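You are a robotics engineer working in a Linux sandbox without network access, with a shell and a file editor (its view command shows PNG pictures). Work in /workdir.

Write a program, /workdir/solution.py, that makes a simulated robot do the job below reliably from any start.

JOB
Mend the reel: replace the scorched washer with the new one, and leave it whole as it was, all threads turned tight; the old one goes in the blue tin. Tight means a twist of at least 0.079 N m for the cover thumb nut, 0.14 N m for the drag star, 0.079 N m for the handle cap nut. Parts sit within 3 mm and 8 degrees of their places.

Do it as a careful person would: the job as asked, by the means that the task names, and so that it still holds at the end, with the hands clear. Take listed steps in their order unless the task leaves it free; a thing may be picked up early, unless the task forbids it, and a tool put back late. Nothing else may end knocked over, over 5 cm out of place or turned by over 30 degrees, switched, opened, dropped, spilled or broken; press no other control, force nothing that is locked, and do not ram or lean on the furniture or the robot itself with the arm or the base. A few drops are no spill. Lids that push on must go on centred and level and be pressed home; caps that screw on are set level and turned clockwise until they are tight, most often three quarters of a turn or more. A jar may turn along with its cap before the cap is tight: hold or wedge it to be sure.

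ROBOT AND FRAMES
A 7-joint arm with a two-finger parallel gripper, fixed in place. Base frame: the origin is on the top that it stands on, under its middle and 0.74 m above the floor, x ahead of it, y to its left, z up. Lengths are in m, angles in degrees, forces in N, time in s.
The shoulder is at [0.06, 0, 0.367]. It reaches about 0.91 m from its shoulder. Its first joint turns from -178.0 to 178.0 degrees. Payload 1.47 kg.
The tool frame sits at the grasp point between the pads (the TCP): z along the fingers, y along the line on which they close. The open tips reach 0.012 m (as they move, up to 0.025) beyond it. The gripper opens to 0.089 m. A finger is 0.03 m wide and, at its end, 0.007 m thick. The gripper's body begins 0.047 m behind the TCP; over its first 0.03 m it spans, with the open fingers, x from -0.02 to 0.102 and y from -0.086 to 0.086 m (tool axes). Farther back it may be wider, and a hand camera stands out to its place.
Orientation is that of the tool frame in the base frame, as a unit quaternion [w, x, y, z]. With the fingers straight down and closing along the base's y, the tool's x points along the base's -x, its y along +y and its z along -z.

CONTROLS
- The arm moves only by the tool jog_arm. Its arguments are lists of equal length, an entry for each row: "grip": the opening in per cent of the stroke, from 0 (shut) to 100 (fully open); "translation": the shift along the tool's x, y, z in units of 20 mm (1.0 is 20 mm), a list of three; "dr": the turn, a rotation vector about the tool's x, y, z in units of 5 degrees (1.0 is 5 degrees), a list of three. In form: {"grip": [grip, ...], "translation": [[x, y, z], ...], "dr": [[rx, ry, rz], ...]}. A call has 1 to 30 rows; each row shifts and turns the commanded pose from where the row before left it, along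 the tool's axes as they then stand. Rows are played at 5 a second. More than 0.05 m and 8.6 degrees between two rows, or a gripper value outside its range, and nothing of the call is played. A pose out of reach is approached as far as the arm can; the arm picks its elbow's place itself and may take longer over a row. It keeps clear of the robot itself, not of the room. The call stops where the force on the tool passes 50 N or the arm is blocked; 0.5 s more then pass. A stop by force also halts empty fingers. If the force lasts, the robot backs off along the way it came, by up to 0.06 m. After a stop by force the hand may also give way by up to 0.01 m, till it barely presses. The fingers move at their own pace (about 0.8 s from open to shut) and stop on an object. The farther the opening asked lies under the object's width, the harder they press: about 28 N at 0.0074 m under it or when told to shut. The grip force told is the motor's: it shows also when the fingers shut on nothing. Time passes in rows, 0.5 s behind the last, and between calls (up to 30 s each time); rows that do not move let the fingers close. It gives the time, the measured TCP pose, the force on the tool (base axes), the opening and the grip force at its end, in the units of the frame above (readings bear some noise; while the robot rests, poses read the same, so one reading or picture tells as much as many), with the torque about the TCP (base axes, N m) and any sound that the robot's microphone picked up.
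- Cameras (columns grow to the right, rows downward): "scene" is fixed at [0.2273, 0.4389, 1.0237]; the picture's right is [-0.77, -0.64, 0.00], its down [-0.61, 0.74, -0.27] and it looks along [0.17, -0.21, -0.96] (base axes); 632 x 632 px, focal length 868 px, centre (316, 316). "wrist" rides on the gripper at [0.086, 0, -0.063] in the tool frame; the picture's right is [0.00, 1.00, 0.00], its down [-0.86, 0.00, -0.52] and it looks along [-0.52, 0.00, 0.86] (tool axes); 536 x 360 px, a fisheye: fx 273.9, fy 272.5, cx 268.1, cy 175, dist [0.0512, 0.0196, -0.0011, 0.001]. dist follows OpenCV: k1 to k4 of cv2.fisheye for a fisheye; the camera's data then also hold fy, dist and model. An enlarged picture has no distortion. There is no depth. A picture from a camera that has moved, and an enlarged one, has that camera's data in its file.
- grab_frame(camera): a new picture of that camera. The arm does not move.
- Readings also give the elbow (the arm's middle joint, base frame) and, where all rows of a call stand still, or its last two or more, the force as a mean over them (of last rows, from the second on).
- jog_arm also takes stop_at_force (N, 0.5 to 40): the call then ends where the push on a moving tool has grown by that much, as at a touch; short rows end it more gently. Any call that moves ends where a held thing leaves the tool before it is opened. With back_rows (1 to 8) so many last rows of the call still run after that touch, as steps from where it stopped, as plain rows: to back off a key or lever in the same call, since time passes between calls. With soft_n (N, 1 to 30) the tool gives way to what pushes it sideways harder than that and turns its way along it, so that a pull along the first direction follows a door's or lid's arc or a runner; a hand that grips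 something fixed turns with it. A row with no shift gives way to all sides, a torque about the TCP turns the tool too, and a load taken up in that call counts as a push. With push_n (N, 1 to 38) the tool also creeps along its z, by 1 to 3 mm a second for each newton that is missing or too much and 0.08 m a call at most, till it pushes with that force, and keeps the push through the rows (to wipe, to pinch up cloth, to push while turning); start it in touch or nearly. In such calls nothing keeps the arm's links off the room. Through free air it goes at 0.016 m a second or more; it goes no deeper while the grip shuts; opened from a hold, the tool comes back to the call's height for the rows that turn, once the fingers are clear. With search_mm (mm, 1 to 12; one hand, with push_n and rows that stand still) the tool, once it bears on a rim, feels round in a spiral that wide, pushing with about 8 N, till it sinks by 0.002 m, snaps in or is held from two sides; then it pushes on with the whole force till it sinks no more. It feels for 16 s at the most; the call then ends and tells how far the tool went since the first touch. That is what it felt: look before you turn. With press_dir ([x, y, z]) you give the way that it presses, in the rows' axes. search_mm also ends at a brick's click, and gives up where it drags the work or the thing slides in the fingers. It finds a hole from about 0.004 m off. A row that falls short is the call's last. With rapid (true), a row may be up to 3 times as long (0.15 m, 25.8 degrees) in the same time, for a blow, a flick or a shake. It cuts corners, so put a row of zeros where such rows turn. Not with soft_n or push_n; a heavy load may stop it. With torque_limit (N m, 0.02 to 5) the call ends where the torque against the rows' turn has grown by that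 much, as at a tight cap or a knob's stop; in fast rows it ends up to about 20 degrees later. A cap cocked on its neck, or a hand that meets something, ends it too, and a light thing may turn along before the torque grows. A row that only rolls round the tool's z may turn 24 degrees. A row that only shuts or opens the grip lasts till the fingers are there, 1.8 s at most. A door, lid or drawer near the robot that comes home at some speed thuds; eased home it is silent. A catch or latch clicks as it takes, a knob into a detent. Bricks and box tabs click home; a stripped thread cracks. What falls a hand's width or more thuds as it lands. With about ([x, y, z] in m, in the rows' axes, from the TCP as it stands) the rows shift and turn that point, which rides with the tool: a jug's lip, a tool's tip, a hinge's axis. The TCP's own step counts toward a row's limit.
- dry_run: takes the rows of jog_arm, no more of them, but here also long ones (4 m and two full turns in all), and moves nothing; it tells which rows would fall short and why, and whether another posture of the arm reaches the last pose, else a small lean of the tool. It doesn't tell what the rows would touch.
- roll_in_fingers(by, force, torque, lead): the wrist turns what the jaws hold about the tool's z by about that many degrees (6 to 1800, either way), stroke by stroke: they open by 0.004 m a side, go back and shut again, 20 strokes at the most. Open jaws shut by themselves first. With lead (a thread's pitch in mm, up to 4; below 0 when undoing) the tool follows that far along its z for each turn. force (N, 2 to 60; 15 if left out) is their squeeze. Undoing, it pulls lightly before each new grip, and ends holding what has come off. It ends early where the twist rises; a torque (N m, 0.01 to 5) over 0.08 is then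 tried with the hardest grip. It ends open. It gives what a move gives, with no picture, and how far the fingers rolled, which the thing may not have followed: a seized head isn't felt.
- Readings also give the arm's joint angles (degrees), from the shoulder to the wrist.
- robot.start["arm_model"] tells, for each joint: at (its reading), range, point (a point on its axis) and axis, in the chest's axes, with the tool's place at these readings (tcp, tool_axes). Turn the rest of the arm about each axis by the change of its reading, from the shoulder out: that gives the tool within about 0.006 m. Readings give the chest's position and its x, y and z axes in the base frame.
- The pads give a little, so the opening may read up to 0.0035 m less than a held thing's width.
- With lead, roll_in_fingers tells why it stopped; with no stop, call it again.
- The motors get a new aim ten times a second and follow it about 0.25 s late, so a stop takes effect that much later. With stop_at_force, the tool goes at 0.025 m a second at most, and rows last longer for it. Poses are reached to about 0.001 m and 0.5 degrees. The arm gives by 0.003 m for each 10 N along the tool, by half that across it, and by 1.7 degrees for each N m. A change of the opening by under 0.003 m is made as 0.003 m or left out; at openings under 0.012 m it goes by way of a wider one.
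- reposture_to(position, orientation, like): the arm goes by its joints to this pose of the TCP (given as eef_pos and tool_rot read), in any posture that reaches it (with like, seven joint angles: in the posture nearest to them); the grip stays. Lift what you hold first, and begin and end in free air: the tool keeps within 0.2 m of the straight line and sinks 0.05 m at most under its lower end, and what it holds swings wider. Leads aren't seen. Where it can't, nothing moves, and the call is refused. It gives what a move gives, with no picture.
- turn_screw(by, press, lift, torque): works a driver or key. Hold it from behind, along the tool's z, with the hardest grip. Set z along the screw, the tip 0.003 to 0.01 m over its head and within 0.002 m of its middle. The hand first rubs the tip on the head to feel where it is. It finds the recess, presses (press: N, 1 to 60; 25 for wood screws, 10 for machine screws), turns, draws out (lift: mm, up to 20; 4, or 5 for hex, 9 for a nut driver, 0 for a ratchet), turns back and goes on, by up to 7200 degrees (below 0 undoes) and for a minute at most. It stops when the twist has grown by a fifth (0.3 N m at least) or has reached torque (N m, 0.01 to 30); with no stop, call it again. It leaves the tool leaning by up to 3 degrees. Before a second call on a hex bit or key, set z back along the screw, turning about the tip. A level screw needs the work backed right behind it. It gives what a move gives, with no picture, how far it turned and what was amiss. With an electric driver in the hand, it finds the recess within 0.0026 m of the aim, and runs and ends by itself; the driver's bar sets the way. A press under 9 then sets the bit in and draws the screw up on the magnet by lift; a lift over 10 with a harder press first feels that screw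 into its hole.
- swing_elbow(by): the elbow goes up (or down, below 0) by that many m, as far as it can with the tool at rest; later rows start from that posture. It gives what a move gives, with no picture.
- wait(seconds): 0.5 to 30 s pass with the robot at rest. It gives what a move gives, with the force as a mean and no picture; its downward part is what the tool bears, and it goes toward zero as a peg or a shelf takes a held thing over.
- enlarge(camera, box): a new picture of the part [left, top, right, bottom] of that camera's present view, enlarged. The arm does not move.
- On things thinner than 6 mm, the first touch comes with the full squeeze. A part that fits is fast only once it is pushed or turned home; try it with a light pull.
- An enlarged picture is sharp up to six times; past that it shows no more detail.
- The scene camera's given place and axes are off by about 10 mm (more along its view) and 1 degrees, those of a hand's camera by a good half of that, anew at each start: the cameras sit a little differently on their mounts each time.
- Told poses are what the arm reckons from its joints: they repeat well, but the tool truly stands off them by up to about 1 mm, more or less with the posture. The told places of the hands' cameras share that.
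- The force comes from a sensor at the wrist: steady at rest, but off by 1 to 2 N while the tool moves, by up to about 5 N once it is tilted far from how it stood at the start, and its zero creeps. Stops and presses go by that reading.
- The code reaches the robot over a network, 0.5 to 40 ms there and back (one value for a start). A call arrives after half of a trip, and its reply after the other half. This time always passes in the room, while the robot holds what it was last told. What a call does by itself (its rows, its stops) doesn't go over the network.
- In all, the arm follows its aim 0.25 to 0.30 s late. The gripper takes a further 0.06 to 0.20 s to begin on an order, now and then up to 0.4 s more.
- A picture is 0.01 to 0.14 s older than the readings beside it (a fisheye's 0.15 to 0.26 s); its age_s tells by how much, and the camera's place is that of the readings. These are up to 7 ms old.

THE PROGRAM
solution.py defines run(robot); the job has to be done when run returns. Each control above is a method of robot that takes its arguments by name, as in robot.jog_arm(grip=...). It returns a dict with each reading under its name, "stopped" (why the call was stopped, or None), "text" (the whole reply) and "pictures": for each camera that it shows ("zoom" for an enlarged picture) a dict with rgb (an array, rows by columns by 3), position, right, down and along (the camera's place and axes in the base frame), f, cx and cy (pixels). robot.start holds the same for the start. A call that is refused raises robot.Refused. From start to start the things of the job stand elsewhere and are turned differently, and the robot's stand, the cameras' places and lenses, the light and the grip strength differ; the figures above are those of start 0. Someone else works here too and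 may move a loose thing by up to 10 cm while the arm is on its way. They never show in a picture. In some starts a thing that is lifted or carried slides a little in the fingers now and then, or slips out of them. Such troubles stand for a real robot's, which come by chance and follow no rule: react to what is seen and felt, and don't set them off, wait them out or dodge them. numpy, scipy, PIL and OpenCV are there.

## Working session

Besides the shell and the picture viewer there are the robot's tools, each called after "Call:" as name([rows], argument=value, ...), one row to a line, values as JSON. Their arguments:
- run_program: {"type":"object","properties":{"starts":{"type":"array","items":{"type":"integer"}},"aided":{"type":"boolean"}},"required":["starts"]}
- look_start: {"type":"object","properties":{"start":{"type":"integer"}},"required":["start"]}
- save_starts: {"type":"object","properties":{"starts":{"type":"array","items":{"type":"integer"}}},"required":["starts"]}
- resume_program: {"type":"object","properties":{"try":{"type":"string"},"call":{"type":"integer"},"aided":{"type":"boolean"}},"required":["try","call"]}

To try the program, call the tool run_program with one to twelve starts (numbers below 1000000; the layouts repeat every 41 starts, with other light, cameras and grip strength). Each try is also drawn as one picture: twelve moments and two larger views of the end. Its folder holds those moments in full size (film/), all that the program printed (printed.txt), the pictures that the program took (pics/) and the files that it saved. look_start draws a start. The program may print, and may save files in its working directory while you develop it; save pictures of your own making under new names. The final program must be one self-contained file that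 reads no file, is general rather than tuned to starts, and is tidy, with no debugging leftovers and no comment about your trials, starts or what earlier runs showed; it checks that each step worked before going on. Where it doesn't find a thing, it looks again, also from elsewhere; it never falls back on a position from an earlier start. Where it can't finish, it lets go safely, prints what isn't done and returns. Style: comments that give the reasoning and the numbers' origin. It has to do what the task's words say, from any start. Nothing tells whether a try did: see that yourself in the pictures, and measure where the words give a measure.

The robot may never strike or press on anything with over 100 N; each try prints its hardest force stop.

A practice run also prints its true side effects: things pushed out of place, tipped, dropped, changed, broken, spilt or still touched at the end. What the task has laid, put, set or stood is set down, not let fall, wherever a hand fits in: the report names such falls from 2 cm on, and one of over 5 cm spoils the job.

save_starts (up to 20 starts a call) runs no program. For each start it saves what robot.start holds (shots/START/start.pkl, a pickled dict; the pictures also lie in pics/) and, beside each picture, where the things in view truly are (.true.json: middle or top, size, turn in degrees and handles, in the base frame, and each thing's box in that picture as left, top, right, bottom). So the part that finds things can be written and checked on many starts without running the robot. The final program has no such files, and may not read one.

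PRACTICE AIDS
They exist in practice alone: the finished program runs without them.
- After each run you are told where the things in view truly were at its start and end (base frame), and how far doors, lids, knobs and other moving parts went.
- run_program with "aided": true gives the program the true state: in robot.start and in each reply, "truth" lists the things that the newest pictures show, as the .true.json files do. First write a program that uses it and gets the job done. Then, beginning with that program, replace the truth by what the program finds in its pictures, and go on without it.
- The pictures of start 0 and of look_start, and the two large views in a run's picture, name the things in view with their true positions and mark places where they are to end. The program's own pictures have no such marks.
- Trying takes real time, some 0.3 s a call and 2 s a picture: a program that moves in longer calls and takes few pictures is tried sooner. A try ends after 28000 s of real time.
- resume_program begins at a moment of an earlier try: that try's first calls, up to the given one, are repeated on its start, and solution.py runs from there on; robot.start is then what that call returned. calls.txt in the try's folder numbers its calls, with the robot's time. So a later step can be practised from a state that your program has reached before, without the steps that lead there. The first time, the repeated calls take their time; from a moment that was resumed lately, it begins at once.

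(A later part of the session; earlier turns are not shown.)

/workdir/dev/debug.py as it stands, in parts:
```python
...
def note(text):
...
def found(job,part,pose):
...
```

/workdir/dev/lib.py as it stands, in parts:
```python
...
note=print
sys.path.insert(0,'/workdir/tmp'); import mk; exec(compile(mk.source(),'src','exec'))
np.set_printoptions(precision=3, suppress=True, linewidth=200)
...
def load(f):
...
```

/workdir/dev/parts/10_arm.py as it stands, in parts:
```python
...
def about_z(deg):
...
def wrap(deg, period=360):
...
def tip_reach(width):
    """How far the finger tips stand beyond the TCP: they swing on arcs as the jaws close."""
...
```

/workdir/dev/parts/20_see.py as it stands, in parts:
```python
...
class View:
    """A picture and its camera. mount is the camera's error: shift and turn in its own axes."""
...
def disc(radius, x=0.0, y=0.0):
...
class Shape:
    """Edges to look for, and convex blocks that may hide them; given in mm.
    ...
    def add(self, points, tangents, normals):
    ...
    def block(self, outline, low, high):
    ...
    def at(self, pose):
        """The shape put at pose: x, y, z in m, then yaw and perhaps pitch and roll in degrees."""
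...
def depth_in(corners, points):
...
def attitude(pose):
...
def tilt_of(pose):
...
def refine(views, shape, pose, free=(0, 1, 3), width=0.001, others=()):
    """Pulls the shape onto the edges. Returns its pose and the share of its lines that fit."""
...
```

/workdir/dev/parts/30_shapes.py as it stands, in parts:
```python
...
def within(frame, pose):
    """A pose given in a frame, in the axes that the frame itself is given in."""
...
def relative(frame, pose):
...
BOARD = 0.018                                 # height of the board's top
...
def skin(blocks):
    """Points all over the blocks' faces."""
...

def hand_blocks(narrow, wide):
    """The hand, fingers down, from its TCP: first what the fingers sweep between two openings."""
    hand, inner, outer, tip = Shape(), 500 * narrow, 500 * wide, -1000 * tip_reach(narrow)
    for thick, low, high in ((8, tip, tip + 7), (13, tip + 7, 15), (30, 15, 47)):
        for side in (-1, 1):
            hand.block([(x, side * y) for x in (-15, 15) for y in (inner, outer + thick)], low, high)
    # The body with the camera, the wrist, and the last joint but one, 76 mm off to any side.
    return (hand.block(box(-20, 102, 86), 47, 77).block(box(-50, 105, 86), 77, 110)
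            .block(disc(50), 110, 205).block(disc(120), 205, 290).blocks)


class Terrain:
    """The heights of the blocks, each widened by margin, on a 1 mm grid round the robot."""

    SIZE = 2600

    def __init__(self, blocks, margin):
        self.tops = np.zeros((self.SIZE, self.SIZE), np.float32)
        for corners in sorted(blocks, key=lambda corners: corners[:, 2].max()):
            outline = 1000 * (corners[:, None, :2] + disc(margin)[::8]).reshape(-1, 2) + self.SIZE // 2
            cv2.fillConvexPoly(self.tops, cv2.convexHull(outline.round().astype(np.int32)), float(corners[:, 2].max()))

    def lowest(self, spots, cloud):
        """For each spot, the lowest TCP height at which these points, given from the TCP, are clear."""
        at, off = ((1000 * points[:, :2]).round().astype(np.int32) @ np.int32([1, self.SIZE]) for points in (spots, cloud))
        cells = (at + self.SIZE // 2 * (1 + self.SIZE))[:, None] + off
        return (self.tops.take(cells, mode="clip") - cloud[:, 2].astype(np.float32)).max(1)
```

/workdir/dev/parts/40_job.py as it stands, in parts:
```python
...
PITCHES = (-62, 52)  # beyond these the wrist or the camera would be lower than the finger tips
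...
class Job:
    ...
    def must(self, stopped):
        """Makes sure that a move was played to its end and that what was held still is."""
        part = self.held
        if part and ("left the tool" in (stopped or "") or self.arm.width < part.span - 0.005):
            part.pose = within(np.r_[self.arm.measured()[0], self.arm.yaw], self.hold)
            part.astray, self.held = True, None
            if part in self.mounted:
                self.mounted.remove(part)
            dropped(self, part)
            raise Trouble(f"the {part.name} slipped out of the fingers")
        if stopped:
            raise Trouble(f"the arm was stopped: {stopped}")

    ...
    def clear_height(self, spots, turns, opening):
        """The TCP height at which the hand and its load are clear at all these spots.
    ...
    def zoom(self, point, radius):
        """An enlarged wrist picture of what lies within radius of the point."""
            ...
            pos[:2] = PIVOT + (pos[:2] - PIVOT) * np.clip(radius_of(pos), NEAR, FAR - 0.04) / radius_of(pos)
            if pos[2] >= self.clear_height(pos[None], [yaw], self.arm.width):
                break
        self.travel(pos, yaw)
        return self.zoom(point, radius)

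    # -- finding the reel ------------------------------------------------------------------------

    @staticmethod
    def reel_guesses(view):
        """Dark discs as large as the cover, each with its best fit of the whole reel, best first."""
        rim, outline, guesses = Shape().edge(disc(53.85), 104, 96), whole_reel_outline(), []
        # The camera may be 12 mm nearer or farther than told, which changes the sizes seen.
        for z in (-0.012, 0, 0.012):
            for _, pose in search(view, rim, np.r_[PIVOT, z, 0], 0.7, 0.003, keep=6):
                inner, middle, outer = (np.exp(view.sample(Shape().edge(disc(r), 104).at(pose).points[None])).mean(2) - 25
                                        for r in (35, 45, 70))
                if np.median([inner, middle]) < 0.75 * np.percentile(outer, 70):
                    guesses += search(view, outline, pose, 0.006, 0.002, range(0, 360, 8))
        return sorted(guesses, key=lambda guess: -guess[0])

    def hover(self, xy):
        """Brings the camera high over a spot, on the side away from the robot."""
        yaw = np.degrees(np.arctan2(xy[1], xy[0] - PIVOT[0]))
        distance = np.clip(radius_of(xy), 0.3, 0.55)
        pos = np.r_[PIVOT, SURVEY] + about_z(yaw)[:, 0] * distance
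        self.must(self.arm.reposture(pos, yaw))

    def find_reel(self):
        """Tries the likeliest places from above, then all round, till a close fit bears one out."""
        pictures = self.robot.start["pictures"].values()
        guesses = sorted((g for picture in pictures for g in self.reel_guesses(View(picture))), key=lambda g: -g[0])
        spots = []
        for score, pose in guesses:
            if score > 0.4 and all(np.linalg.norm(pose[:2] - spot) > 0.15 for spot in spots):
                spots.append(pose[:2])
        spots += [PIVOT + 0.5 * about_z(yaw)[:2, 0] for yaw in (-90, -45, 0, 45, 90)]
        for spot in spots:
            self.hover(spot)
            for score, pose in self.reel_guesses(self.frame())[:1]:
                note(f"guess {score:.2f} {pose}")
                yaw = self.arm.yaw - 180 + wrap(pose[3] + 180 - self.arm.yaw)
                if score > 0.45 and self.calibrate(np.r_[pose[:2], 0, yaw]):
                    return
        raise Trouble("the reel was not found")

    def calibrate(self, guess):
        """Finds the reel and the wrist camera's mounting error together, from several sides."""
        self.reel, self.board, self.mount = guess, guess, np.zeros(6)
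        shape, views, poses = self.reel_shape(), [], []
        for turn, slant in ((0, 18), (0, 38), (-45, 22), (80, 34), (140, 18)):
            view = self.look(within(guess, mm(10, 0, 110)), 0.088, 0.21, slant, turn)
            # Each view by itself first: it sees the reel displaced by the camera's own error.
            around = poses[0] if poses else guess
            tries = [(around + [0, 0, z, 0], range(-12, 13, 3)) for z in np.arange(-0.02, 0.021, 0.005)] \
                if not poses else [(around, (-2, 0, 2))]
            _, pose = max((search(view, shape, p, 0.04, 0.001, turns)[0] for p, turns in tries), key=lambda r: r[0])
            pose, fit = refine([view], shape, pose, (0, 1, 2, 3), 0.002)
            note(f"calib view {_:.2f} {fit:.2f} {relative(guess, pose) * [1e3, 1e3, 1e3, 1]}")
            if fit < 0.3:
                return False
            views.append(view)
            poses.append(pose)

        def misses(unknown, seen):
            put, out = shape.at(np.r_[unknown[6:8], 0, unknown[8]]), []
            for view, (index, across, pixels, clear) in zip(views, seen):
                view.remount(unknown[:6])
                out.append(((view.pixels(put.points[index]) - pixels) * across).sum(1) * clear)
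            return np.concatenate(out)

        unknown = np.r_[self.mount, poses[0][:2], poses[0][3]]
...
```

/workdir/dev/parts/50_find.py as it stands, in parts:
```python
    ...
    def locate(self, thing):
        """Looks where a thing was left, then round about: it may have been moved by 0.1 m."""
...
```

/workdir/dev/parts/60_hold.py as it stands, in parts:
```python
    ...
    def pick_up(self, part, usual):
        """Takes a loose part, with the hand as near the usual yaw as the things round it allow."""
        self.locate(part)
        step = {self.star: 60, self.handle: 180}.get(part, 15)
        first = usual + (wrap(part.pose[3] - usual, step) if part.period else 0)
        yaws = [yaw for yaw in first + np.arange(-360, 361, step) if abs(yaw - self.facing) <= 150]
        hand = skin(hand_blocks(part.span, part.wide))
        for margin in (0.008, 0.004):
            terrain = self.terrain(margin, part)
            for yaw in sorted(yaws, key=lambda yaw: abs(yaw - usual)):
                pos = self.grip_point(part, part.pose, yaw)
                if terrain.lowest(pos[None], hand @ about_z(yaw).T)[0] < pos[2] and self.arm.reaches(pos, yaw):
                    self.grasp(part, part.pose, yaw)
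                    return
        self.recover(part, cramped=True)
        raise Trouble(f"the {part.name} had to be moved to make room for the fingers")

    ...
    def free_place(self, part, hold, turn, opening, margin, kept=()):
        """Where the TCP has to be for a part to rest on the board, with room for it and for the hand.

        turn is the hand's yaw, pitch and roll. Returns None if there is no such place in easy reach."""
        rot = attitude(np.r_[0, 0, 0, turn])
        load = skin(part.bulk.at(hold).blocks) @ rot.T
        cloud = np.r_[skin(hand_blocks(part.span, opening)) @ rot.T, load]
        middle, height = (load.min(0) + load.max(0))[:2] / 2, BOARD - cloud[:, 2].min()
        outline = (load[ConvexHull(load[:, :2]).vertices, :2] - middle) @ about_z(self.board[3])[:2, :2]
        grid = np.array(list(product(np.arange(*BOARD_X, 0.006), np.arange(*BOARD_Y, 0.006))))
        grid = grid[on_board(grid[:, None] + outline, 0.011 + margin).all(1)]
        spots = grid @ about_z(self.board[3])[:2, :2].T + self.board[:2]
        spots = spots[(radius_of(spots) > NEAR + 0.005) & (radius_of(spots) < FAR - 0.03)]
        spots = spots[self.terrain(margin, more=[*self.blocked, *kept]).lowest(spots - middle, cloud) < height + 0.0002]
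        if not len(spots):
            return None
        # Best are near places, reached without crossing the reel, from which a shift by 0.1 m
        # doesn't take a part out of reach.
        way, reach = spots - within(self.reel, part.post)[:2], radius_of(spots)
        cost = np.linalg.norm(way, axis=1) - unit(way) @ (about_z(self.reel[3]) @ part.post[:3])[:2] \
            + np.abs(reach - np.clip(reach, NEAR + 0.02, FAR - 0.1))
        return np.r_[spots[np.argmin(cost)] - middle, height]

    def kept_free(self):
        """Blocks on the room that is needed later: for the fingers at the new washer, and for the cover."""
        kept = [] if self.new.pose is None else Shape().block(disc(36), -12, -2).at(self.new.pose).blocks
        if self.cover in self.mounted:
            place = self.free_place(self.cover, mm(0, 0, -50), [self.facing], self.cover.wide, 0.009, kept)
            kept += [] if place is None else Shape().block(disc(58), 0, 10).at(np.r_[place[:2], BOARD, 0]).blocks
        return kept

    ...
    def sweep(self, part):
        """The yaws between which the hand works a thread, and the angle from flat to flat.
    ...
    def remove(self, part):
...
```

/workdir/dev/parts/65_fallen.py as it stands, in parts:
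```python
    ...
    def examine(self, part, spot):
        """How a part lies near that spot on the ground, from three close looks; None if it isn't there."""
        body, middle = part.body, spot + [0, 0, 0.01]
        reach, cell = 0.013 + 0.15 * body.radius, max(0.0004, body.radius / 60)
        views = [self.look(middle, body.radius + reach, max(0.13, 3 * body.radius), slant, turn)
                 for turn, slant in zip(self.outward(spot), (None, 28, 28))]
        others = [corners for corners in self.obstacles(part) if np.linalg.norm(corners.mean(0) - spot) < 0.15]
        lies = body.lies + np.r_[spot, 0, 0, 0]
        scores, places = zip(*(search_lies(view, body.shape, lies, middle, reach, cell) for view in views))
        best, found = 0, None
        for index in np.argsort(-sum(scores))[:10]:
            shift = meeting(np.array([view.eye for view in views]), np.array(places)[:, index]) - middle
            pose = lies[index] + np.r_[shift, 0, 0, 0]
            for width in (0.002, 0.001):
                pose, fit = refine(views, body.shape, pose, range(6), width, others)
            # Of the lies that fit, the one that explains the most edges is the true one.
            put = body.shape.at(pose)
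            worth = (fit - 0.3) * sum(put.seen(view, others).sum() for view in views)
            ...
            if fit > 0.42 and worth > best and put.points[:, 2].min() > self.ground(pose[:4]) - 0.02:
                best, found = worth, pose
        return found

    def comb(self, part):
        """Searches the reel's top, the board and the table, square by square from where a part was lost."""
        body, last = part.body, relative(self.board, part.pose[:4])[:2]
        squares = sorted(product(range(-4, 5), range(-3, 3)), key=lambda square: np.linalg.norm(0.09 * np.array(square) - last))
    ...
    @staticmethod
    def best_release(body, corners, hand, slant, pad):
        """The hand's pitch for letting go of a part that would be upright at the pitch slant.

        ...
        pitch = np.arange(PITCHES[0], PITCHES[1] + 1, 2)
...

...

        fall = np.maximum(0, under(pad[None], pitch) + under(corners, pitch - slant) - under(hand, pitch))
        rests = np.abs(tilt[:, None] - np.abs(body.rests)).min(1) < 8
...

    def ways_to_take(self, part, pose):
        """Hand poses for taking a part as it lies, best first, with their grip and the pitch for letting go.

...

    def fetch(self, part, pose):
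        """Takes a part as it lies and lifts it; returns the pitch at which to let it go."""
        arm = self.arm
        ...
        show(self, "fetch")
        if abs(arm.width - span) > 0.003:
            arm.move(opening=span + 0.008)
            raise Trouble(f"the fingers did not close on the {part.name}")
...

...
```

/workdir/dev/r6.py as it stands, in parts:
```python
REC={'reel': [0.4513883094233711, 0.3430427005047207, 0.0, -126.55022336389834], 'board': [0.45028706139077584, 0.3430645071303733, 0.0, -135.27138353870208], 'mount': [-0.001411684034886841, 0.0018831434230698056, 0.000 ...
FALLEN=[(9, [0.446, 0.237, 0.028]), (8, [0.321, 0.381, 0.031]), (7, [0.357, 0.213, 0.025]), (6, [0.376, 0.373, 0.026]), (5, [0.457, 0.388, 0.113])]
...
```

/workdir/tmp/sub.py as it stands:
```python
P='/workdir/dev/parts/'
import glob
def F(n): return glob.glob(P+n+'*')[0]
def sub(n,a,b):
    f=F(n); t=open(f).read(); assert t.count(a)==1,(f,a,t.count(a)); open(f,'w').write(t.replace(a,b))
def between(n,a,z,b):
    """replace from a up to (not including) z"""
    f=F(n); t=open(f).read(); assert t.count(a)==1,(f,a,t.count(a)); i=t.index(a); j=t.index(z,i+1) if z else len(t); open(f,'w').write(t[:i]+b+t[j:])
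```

```bash
cd /workdir && python3 - <<'EOF'
import sys; sys.path.insert(0,'/workdir/tmp')
from sub import *
sub('65','''                self.locate(part)
                return
''','''                return
''')
EOF
cat > dev/off.py <<'EOF'
# offline job from a saved state
exec(open('/workdir/dev/lib.py').read())
import pickle, io
show=dropped=troubled=found=lambda *a:None
class FakeRobot:
    start=pickle.load(open('/workdir/shots/8/start.pkl','rb'))
    def dry_run(s,**k): return {}
def job_from(f=None,rec=None):
    job=Job(FakeRobot()); parts=job.things
    if f:
        class U(pickle.Unpickler):
            def persistent_load(s,i): return parts[i[1]]
        d=U(open(f,'rb')).load(); a=d.pop('_arm'); a.pop('pitch',None); job.arm.__dict__.update(a); d.pop('_calls')
        for p,v in zip(parts,d.pop('_parts')): p.__dict__.update(v)
        job.__dict__.update(d)
    else:
        job.reel,job.board,job.mount=(np.array(rec[k]) for k in('reel','board','mount'))
        job.mounted=[job.things[i] for i in rec['mounted']]
        for t,p in zip(job.things,rec['poses']): t.pose=None if p is None else np.array(p)
    return job
EOF
cat > dev/t1.py <<'EOF'
exec(open('/workdir/dev/off.py').read())
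for s in (59,65):
  job=job_from(f'runs/029_start{s}/state_s2.pkl')
  for part in job.stack[::-1]:
    job.mounted.remove(part); job.held=part; job.hold=np.array([-.004 if part is job.cap else 0,0,-part.tips-tip_reach(part.span),180]); job.arm.now={'width':part.span}
    yaw=job.sweep(part)[1] if part.tight else job.facing; t0=time.time()
    p=job.free_place(part,job.hold,[yaw],part.wide,0.009,job.kept_free()); t1=time.time()
    start=np.r_[within(job.reel,part.seat)[:2],0.2]
    z=job.clear_height(np.linspace(start,p,60),np.full(60,yaw),0)
    part.pose=np.r_[within(np.r_[p,yaw],job.hold)[:2],BOARD,yaw+180]; job.held=None
    print(part.name,relative(job.board,part.pose),'foot',round(z+job.hold[2],3),round(t1-t0,2),round(time.time()-t1,2))
  os.system(f'grep ^place runs/029_start{s}/log.txt')
EOF
python3 dev/t1.py
cat > dev/t2.py <<'EOF'
exec(open('/workdir/dev/off.py').read())
exec(open('/workdir/dev/r6.py').read().split('def rebuilt')[0])
files=sorted(glob.glob('runs/030_start8/pics/*zoom.png'))[-20:]
for k,vs in ((3,[12,14,15]),(4,[16,17,19]),(2,[8,9,10]),(0,[0,1,3]),(1,[4,5,6])):
    job=job_from(rec=REC); part=job.things[FALLEN[k][0]]; it=iter(vs)
    for t in job.things:
        if t.pose is not None and t is not job.new and t is not job.tin: t.pose[2]=BOARD if t.pose[2]<.05 else .106
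    job.look=lambda *a,**kw: View(load(files[next(it)]),job.mount)
    c=np.array(FALLEN[k][1]); t0=time.time(); print('==',part.name)
    pose=job.examine(part,np.r_[c[:2]+.003,.106 if c[2]>.1 else BOARD]); print(pose,time.time()-t0); t0=time.time()
    g=job.ways_to_take(part,pose)
    for _ in range(3): next(g,None)
    print(time.time()-t0)
EOF
python3 dev/t2.py | awk '/lie/{printf "%s/%s/%s/t%s ",$2,$3,$4,$6; next}{print}'
```

```text
place handle cap nut [ 0.085 -0.125  0.018 36.126]
place handle [ 0.05  -0.155  0.018  0.621]
place drag star [ -0.02   -0.13    0.018 120.348]
place sleeve [0.165 0.075 0.018 0.941]
place cover thumb nut [  0.065  -0.09    0.018 120.906]
place cover thumb nut [ -0.09   -0.125   0.018 122.208]
place cover [0.15  0.    0.018 2.077]
place handle cap nut [ 0.085 -0.125  0.018 35.908]
place handle [ 0.05  -0.155  0.018 -0.242]
place drag star [ -0.02   -0.13    0.018 119.779]
place sleeve [0.16  0.08  0.018 4.634]
place cover thumb nut [  0.065  -0.09    0.018 124.634]
place cover thumb nut [ -0.085  -0.125   0.018 124.83 ]
place cover [0.15  0.005 0.018 4.87 ]
handle cap nut [-0.038 -0.082  0.018 36.   ] foot 0.167 0.52 0.04
handle [ 0.03  -0.148  0.018  0.   ] foot 0.16 0.31 0.03
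drag star [  0.058  -0.076   0.018 120.   ] foot 0.16 0.25 0.03
sleeve [0.166 0.08  0.018 0.   ] foot 0.16 0.24 0.03
cover thumb nut [ -0.008  -0.106   0.018 120.   ] foot 0.128 0.28 0.03
cover thumb nut [ -0.062  -0.124   0.018 120.   ] foot 0.126 0.23 0.03
cover [0.148 0.002 0.018 0.   ] foot 0.16 0.09 0.03
handle cap nut [ 0.094 -0.118  0.018 36.   ] foot 0.164 0.42 0.03
handle [-0.084 -0.088  0.018  0.   ] foot 0.16 0.25 0.03
drag star [  0.058  -0.076   0.018 120.   ] foot 0.16 0.22 0.03
sleeve [0.166 0.08  0.018 0.   ] foot 0.16 0.25 0.03
cover thumb nut [  0.01   -0.112   0.018 120.   ] foot 0.15 0.26 0.03
cover thumb nut [ -0.056  -0.13    0.018 120.   ] foot 0.126 0.27 0.03
cover [0.148 0.002 0.018 0.   ] foot 0.16 0.11 0.03
== cover thumb nut
0.53/0.65/237/t128 0.48/0.65/237/t128 0.46/0.48/98/t54 0.44/0.44/81/t48 0.42/0.46/90/t42 0.42/0.40/81/t170 0.41/0.44/94/t132 0.40/0.45/92/t6 0.40/0.45/85/t41 0.39/0.40/56/t45 [  0.379   0.379   0.031 -15.739  -2.31  128.42 ] 5.21177077293396
0.7603809833526611
== cover thumb nut
0.71/0.67/253/t178 0.49/0.44/86/t7 0.45/0.48/109/t38 0.44/0.39/54/t40 0.42/0.47/99/t40 0.42/0.43/70/t43 0.42/0.36/30/t49 0.42/0.41/61/t36 0.41/0.49/108/t40 0.41/0.39/51/t48 [  0.458   0.388   0.119   4.139  -1.416 181.337] 4.280839204788208
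  way 225 [-4.293 -1.947 -0.056] span 0.0156 release -58
  way 226 [-19.302  -1.895   0.45 ] span 0.0156 release -58
  way 226 [-4.298  3.053 -0.056] span 0.0156 release -52
1.6354098320007324
== sleeve
0.52/0.52/136/t90 0.52/0.52/134/t90 0.44/0.40/60/t90 0.44/0.40/61/t90 0.37/0.34/24/t71 0.37/0.38/50/t61 0.36/0.35/31/t62 0.34/0.18/-74/t78 0.34/0.19/-64/t102 0.32/0.33/21/t63 [   0.36     0.201    0.025 -168.445   -4.082   89.795] 4.285210371017456
  way 79 [-126.854   24.721   12.036] span 0.0135 release -60
  way 200 [-131.553   -4.782   -4.096] span 0.0135 release 2
  way 200 [-132.267    5.192   -4.098] span 0.0135 release -2
0.7918491363525391
== handle
0.78/0.41/74/t78 0.49/0.27/-19/t82 0.48/0.29/-4/t80 0.39/0.26/-24/t83 0.36/0.26/-27/t86 0.35/0.17/-83/t82 0.34/0.16/-124/t1 0.34/0.14/-152/t2 0.32/0.20/-93/t2 0.32/0.23/-46/t82 None 13.451555252075195Traceback (most recent call last):
  File "/workdir/dev/t2.py", line 12, in <module>
    for _ in range(3): next(g,None)
                       ~~~~^^^^^^^^
  File "src", line 1545, in ways_to_take
  File "src", line 329, in attitude
TypeError: 'NoneType' object is not subscriptable
```

```bash
cd /workdir && cat > tmp/e3.py <<'EOF'
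import sys; sys.path.insert(0,'/workdir/tmp')
from sub import *
sub('60','''        """Blocks on the room that is needed later: for the fingers at the new washer, and for the cover."""
        kept = [] if self.new.pose is None else Shape().block(disc(36), -12, -2).at(self.new.pose).blocks
''','''        """Blocks on the room that is kept free: round the cleats, round the new washer, and for the cover."""
        kept = Shape().block(disc(90), 0, 34).at(self.board).blocks
        kept += [] if self.new.pose is None else Shape().block(disc(36), -12, -2).at(self.new.pose).blocks
''')
sub('40','''        if part and ("left the tool" in (stopped or "") or self.arm.width < part.span - 0.005):
''','''        if part and ("left the tool" in (stopped or "") or self.arm.width < (0.003 if part.astray else part.span - 0.005)):
''')
sub('65','''                pose, fit = refine(views, body.shape, pose, range(6), width, others)
''','''                pose, _ = refine(views, body.shape, pose, range(6), width, others)
            # The arm's small errors differ from look to look, so each is judged by itself.
            fit = np.mean([refine([view], body.shape, pose, (0, 1), 0.0006, others)[1] for view in views])
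''')
sub('65','''                best, found = worth, pose
        return found
''','''                best, found = worth, pose
        if found is not None and not body.period:
            x, y, _ = attitude(found)[:, 2]
            found[3:] = np.degrees(np.arctan2(x, -y)), 0, tilt_of(found)
        return found
''')
between('65','    def ways_to_take(self','    def fetch(','''    @staticmethod
    def grips_on(body, pose):
        """Ways to close the jaws on a part: the point between them, the width there, the hand's axes,
        and for a proper grip the hand's yaw and pitch in the part's axes.

        If there is no room for a proper grip, any lump of the part will do to bring it into the open."""
        rot = attitude(pose)
        for grip in body.grips:
            for turn in product(grip.yaws, range(-180, 180, 5)):
                yield pose[:3] + rot @ grip.middle / 1000, grip.span / 1000, rot @ attitude([0, 0, 0, *turn]), turn
        for corners, turn in product(body.shape.at(pose).blocks, product(range(0, 360, 10), range(-45, 31, 15))):
            axes = attitude([0, 0, 0, *turn])
            span = round(np.ptp(corners @ axes[:, 1]), 3)
            if span < 0.04:
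                yield (corners.min(0) + corners.max(0)) / 2, span, axes, None

    def ways_to_take(self, part, pose):
        """Hand poses for taking a part as it lies, best first, with the width and the pitch for letting go.

        The hand pitches about the line between its pads, and that turns the part upright."""
        body, ways = part.body, []
        terrains = [(self.terrain(margin, part), cost) for margin, cost in ((0.007, 0), (0.003, 12), (0.001, 35))]
        for middle, span, axes, turn in self.grips_on(body, pose):
            if axes[2, 2] < 0.45:
                continue
            yaw, pitch, roll = Rotation.from_matrix(axes).as_euler("ZYX", degrees=True)
            aside = wrap(yaw - self.facing)
            if not PITCHES[0] < pitch < PITCHES[1] or abs(roll) > 46 or abs(aside) > 150:
                continue
            # The part may be up to 11 mm aside on the pads, and 1 to 8 mm up from their tips.
            pads = np.array(list(product((-11, -8, -4, 0, 4, 8, 11), [0], (1, 2.5, 5, 8)))) / 1000
            bites = np.minimum(0.015 - np.abs(pads[:, 0]), pads[:, 2])
            pads[:, 2] -= tip_reach(span)
            spots, cloud = middle - pads @ axes.T, hand_skin(span, span + 0.008) @ axes.T
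            costs = np.min([np.where(terrain.lowest(spots, cloud) < spots[:, 2] - 0.0006, cost, np.inf)
                            for terrain, cost in terrains], axis=0)
            costs += 5000 * np.maximum(0, 0.005 - bites) + 0.3 * abs(roll) + 0.1 * abs(pitch) + 0.02 * abs(aside)
            for spot, pad, cost in zip(spots, pads, costs):
                if cost < np.inf:
                    more, release = 300 + 2000 * span, pitch
                    if turn:
                        corners = (body.corners - (middle - pose[:3]) @ attitude(pose)) @ about_z(turn[0])
                        more, release = self.best_release(body, corners, span, turn[1], pad)
                    ways.append((cost + more, np.r_[spot, self.facing + aside, pitch, roll], span, release))
        # Each attitude is offered once, and only if the hand misses the rest of the part.
        own, offered = body.shape.at(pose).blocks, set()
        for cost, hand, span, release in sorted(ways, key=lambda way: way[0]):
            if cost < np.inf and tuple(hand[3:]) not in offered and len(offered) < 100:
                cloud = hand_skin(span, span + 0.008) @ attitude(hand).T + hand[:3]
                cloud = cloud[np.linalg.norm(cloud - pose[:3], axis=1) < 2 * body.radius]
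                if all((depth_in(corners, cloud) < 0.0012).all() for corners in own):
                    offered.add(tuple(hand[3:]))
                    note(f"  way {cost:.0f} {np.r_[hand[3] - self.facing, hand[4:]]} span {span} release {release:.0f}")
                    yield hand, span, release

''')
sub('65','def best_release(body, corners, hand, slant, pad):','def best_release(body, corners, span, slant, pad):')
sub('65','''        fall = np.maximum(0,''','''        hand = np.concatenate(hand_blocks(span, span + 0.008))
        fall = np.maximum(0,''')
sub('65','''        if abs(arm.width - span) > 0.003:
''','''        if not max(0.004, span - 0.01) < arm.width < span + 0.003:
''')
sub('30','''def hand_blocks(narrow, wide):''','''@lru_cache(maxsize=100)
def hand_blocks(narrow, wide):''')
sub('30','''class Terrain:''','''@lru_cache(maxsize=100)
def hand_skin(narrow, wide):
    return skin(hand_blocks(narrow, wide))


class Terrain:''')
sub('60','hand = skin(hand_blocks(part.span, part.wide))','hand = hand_skin(part.span, part.wide)')
sub('60','np.r_[skin(hand_blocks(part.span, opening)) @ rot.T, load]','np.r_[hand_skin(part.span, opening) @ rot.T, load]')
EOF
python3 tmp/e3.py; python3 dev/t1.py | grep -v ^place; python3 dev/t2.py | awk '/lie/{printf "%s/%s/%s/t%s ",$2,$3,$4,$6; next}{print}'
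```

```text
handle cap nut [ 0.094 -0.118  0.018 36.   ] foot 0.164 0.39 0.02
handle [ 0.03  -0.148  0.018  0.   ] foot 0.16 0.25 0.02
drag star [ -0.05   -0.136   0.018 120.   ] foot 0.16 0.2 0.02
sleeve [0.166 0.08  0.018 0.   ] foot 0.16 0.21 0.03
cover thumb nut [  0.046  -0.106   0.018 120.   ] foot 0.157 0.23 0.02
cover thumb nut [ -0.104  -0.112   0.018 120.   ] foot 0.126 0.2 0.02
cover [0.154 0.002 0.018 0.   ] foot 0.16 0.08 0.03
handle cap nut [ 0.094 -0.118  0.018 36.   ] foot 0.164 0.19 0.02
handle [ 0.036 -0.154  0.018  0.   ] foot 0.16 0.24 0.03
drag star [ -0.032  -0.136   0.018 120.   ] foot 0.16 0.37 0.04
sleeve [0.166 0.08  0.018 0.   ] foot 0.16 0.22 0.03
cover thumb nut [  0.046  -0.106   0.018 120.   ] foot 0.157 0.22 0.03
cover thumb nut [ -0.092  -0.118   0.018 120.   ] foot 0.126 0.22 0.03
cover [0.154 0.002 0.018 0.   ] foot 0.16 0.09 0.03
== cover thumb nut
0.53/0.72/287/t128 0.48/0.73/292/t128 0.46/0.47/94/t54 0.44/0.43/77/t48 0.42/0.49/107/t42 0.42/0.40/79/t170 0.41/0.48/126/t132 0.40/0.44/84/t6 0.40/0.49/108/t41 0.39/0.41/60/t45 [  0.379   0.379   0.031 -13.801   0.    128.361] 8.070431470870972
  way 350 [106.55   0.     0.  ] span 0.018 release 0
  way 350 [116.55   0.     0.  ] span 0.018 release 0
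  way 351 [126.55   0.     0.  ] span 0.018 release 0
1.3090643882751465
== cover thumb nut
0.71/0.76/313/t178 0.49/0.48/114/t7 0.45/0.49/117/t38 0.44/0.40/57/t40 0.42/0.47/100/t40 0.42/0.46/89/t43 0.42/0.39/50/t49 0.42/0.41/57/t36 0.41/0.48/103/t40 0.41/0.45/87/t48 [  0.458   0.388   0.119 137.501   0.    178.053] 6.385819673538208
  way 225 [-5.948 -1.947  0.   ] span 0.0156 release -58
  way 226 [-20.957  -1.881   0.504] span 0.0156 release -58
  way 226 [-5.948  3.053  0.   ] span 0.0156 release -52
2.304857015609741
== sleeve
0.52/0.59/176/t90 0.52/0.59/177/t90 0.44/0.41/67/t90 0.44/0.41/69/t90 0.37/0.36/37/t71 0.37/0.38/47/t61 0.36/0.38/48/t62 0.34/0.18/-75/t78 0.34/0.19/-63/t102 0.32/0.33/17/t63 [ 0.355  0.225  0.025 11.546  0.    90.219] 6.666775226593018
  way 186 [-131.903   -4.781    0.   ] span 0.0135 release 2
  way 186 [-131.903    5.219   -0.   ] span 0.0135 release -2
  way 187 [-131.903    0.219   -0.   ] span 0.0135 release -6
1.471405029296875
== handle
0.78/0.39/55/t78 0.49/0.25/-32/t82 0.48/0.29/-6/t80 0.39/0.25/-30/t83 0.36/0.24/-37/t86 0.35/0.16/-92/t82 0.34/0.17/-117/t1 0.34/0.14/-152/t2 0.32/0.20/-101/t2 0.32/0.22/-52/t82 None 17.378946781158447Traceback (most recent call last):
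  File "/workdir/dev/t2.py", line 12, in <module>
    for _ in range(3): next(g,None)
                       ~~~~^^^^^^^^
  File "src", line 1566, in ways_to_take
  File "src", line 1550, in grips_on
  File "src", line 329, in attitude
TypeError: 'NoneType' object is not subscriptable
```

```bash
cd /workdir && wc -l dev/parts/* && cat tmp/mk.py tmp/sub.py && cat dev/parts/00_head* dev/parts/10_arm*
```

```text
   16 dev/parts/00_head.py
  161 dev/parts/10_arm.py
  284 dev/parts/20_see.py
  231 dev/parts/30_shapes.py
  242 dev/parts/40_job.py
  108 dev/parts/50_find.py
  407 dev/parts/60_hold.py
  223 dev/parts/65_fallen.py
   49 dev/parts/68_whole.py
   14 dev/parts/70_run.py
 1735 total
import sys,glob,base64,py_compile
def source():
    out=''
    for f in sorted(glob.glob('/workdir/dev/parts/*.py')):
        t=open(f).read().rstrip('\n')+'\n'
        out+=('\n' if t.startswith('    ') else '\n\n' if out else '')+t
    return out
if __name__=='__main__':
    src=source()+'\n\n'+open('/workdir/dev/debug.py').read()
    if len(sys.argv)>2: src+='STATE=%r\n'%base64.b64encode(open(sys.argv[2],'rb').read())
    src+=open(sys.argv[1]).read()
    open('/workdir/solution.py','w').write(src); py_compile.compile('/workdir/solution.py',doraise=True)
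P='/workdir/dev/parts/'
import glob
def F(n): return glob.glob(P+n+'*')[0]
def sub(n,a,b):
    f=F(n); t=open(f).read(); assert t.count(a)==1,(f,a,t.count(a)); open(f,'w').write(t.replace(a,b))
def between(n,a,z,b):
    """replace from a up to (not including) z"""
    f=F(n); t=open(f).read(); assert t.count(a)==1,(f,a,t.count(a)); i=t.index(a); j=t.index(z,i+1) if z else len(t); open(f,'w').write(t[:i]+b+t[j:])
"""Mends the reel: takes it apart down to the drag washer, swaps that, and builds it up again."""

import re
import time
from collections import namedtuple
from functools import lru_cache
from itertools import product

import cv2
import numpy as np
from scipy.fft import fft2, ifft2, next_fast_len
from scipy.optimize import least_squares
from scipy.spatial import ConvexHull
from scipy.spatial.transform import Rotation


# ----------------------------------------------------------------------------------------------
# Moving the arm
# ----------------------------------------------------------------------------------------------

def about_z(deg):
    c, s = np.cos(np.radians(deg)), np.sin(np.radians(deg))
    return np.array([[c, -s, 0], [s, c, 0], [0, 0, 1.0]])


def fingers_down(yaw, pitch=0.0, roll=0.0):
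    """Tool axes with the fingers down and the tool's x, the camera's side, at yaw; pitch lowers that side."""
    return Rotation.from_euler("ZYX", [yaw, pitch, roll + 180], degrees=True).as_matrix()


# With the fingers straight down the arm reaches from NEAR to FAR, measured from its first joint.
# Any nearer, the elbow is folded to its stop and the wrist meets the shoulder.
PIVOT, NEAR, FAR = np.array([0.06, 0]), 0.275, 0.69


def radius_of(pos):
    return np.linalg.norm(np.asarray(pos)[..., :2] - PIVOT, axis=-1)


def yaw_of(rot):
    return np.degrees(np.arctan2(rot[1, 0], rot[0, 0]))


def wrap(deg, period=360):
    return (deg + period / 2) % period - period / 2


def tip_reach(width):
    """How far the finger tips stand beyond the TCP: they swing on arcs as the jaws close."""
    return float(np.interp(width, [0, .018, .036, .0527, .0887], [.0245, .0256, .025, .0228, .0125]))


Row = namedtuple("Row", "shift turn opening pos rot yaw")


class Arm:
    """jog_arm takes steps only, so this keeps book of the commanded pose and steers it to goals."""

    STROKE = 0.0888      # opening at grip 100
    GRAIN = 0.005        # rows are played to this many units (0.1 mm, 0.025 degrees)

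    def __init__(self, robot):
        self.robot = robot
        self.now = robot.start
        self.pos, self.rot = self.measured()
        self.yaw = yaw_of(self.rot)      # counted on past 180 degrees, as the wrist has end stops
        self.opening = self.now["width"]
        self.near, self.tilt = NEAR, (0, 0)

    def axes(self, pos, yaw, tilt=None):
        """Close to the robot the hand leans, so that the wrist, 0.25 m behind the TCP, stays out."""
        tilt = self.tilt if tilt is None else tilt
        x, y = (pos[:2] - PIVOT) / radius_of(pos)
        lean = 0.0 if any(tilt) else max(0.0, self.near - radius_of(pos)) / 0.25
        return Rotation.from_rotvec([-y * lean, x * lean, 0]).as_matrix() @ fingers_down(yaw, *tilt)

    def measured(self):
        w, x, y, z = self.now["tool_rot"]
        return np.array(self.now["eef_pos"], float), Rotation.from_quat([x, y, z, w]).as_matrix()

    @property
    def width(self):
        return self.now["width"]

    @property
    def force(self):
        return np.array(self.now["ft_force"], float)

    @property
    def twist(self):
        return self.now["wrist_torque"][2]

    def call(self, name, **args):
        reply = getattr(self.robot, name)(**args)
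        if "eef_pos" in reply:
            self.now = reply
        return reply

    def _rows(self, goals, step):
        """Rows through the goals (position, yaw, opening), and the pose that each row leaves.

        Each row is rounded as the robot will play it and the next makes up for that, so that
        many small rows don't drift."""
        pos, rot, yaw, rows = self.pos, self.rot, self.yaw, []
        for goal, goal_yaw, opening in goals:
            way, angle = np.linalg.norm(goal - pos), abs(goal_yaw - yaw)
            tilt = np.degrees(np.arccos(min(1.0, rot[:, 2] @ self.axes(goal, goal_yaw)[:, 2])))
            # A row that only rolls may turn 24 degrees, any other 8.6: here 6 in yaw and 6 in tilt.
            rolls = np.hypot(*rot[:2, 2]) < 4e-4 and tilt < 0.05 and way < 0.0018 * np.ceil(angle / 23.5)
            count = int(np.ceil(max(1, way / step - 1e-6, angle / (23.5 if rolls else 6), tilt / 5)))
            for aim, yaw in zip(np.linspace(pos, goal, count + 1)[1:], np.linspace(yaw, goal_yaw, count + 1)[1:]):
                shift = rot.T @ (aim - pos) / 0.02
                turn = np.degrees(Rotation.from_matrix(rot.T @ self.axes(aim, yaw)).as_rotvec()) / 5
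                turn = turn * [0, 0, 1] if rolls else turn / max(1, np.linalg.norm(turn) / 1.7)
                shift, turn = (np.round(v / self.GRAIN) * self.GRAIN for v in (shift, turn))
                pos = pos + rot @ shift * 0.02
                rot = rot @ Rotation.from_rotvec(np.radians(turn * 5)).as_matrix()
                rows.append(Row(shift, turn, opening, pos, rot, yaw))
        return rows

    def follow(self, goals, step=0.03, **options):
        """Plays the rows; returns why the robot stopped short, or None."""
        rows = self._rows(goals, step)
        for first in range(0, len(rows), 30):
            part = rows[first:first + 30]
            reply = self.call("jog_arm", grip=[min(100.0, 100 * row.opening / self.STROKE) for row in part],
                              translation=[row.shift.tolist() for row in part],
                              dr=[row.turn.tolist() for row in part], **options)
            if reply["stopped"]:
                self._after_stop(part, reply["stopped"])
                return reply["stopped"]
            self.opening, self.pos, self.rot, self.yaw = part[-1][2:]
            if np.linalg.norm(self.measured()[0] - self.pos) > 0.008:
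                self._after_stop(part, "")
                return "the pose is out of reach"
        return None

    def _after_stop(self, rows, why):
        """After a stop that was asked for the command stays on its line, else it is the true pose."""
        pos, rot = self.measured()
        number = re.search(r"row (\d+)", why)
        index = min(int(number.group(1)), len(rows)) - 1 if number else len(rows) - 1
        row, start = rows[index], rows[index - 1].pos if index else self.pos
        self.opening, self.yaw = row.opening, row.yaw + wrap(yaw_of(rot) - row.yaw)
        if "row's line" not in why:
            self.pos, self.rot = pos, rot
            return
        line = row.pos - start
        self.pos = start + line * ((pos - start) @ line) / (line @ line) if line @ line > 1e-7 else start
        if np.abs(row.turn).max() < 0.02:
            self.yaw = row.yaw
        self.rot = about_z(self.yaw - row.yaw) @ row.rot

    def move(self, pos=None, yaw=None, opening=None, dz=0.0, step=0.03, **options):
        pos = (self.pos if pos is None else np.array(pos, float)) + [0, 0, dz]
        goal = (pos, self.yaw if yaw is None else yaw, self.opening if opening is None else opening)
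        return self.follow([goal], step, **options)

    def reaches(self, pos, yaw, tilt=(0, 0)):
        """Asks whether the hand can go over that pose, tilt there and come down, with 5 mm to spare."""
        at, rot, shifts, turns = self.pos, self.rot, [], []
        over = np.r_[pos[:2], pos[2] + 0.12]
        for aim, axes in (((at + over) / 2, fingers_down((self.yaw + yaw) / 2)), (over, self.axes(over, yaw, (0, 0))),
                          (over, self.axes(over, yaw, tilt)), (pos - [0, 0, 0.005], self.axes(pos, yaw, tilt))):
            shifts.append((rot.T @ (aim - at) / 0.02).tolist())
            turns.append((np.degrees(Rotation.from_matrix(rot.T @ axes).as_rotvec()) / 5).tolist())
            at, rot = aim, axes
        return not self.robot.dry_run(grip=[60] * 4, translation=shifts, dr=turns).get("would fall short")

    def reposture(self, pos, yaw):
        """Goes by the joints, into the plain posture: elbow up, wrist in the middle of its range."""
        x, y, z, w = Rotation.from_matrix(fingers_down(yaw)).as_quat()
        reply = self.call("reposture_to", position=[float(v) for v in pos], orientation=[w, x, y, z],
                          like=[float(yaw), 0, 0, 110, 0, 70, 0])
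        self.pos, self.rot = self.measured() if reply["stopped"] else (np.array(pos, float), fingers_down(yaw))
        self.yaw = yaw + wrap(yaw_of(self.rot) - yaw)
        return reply["stopped"]
```

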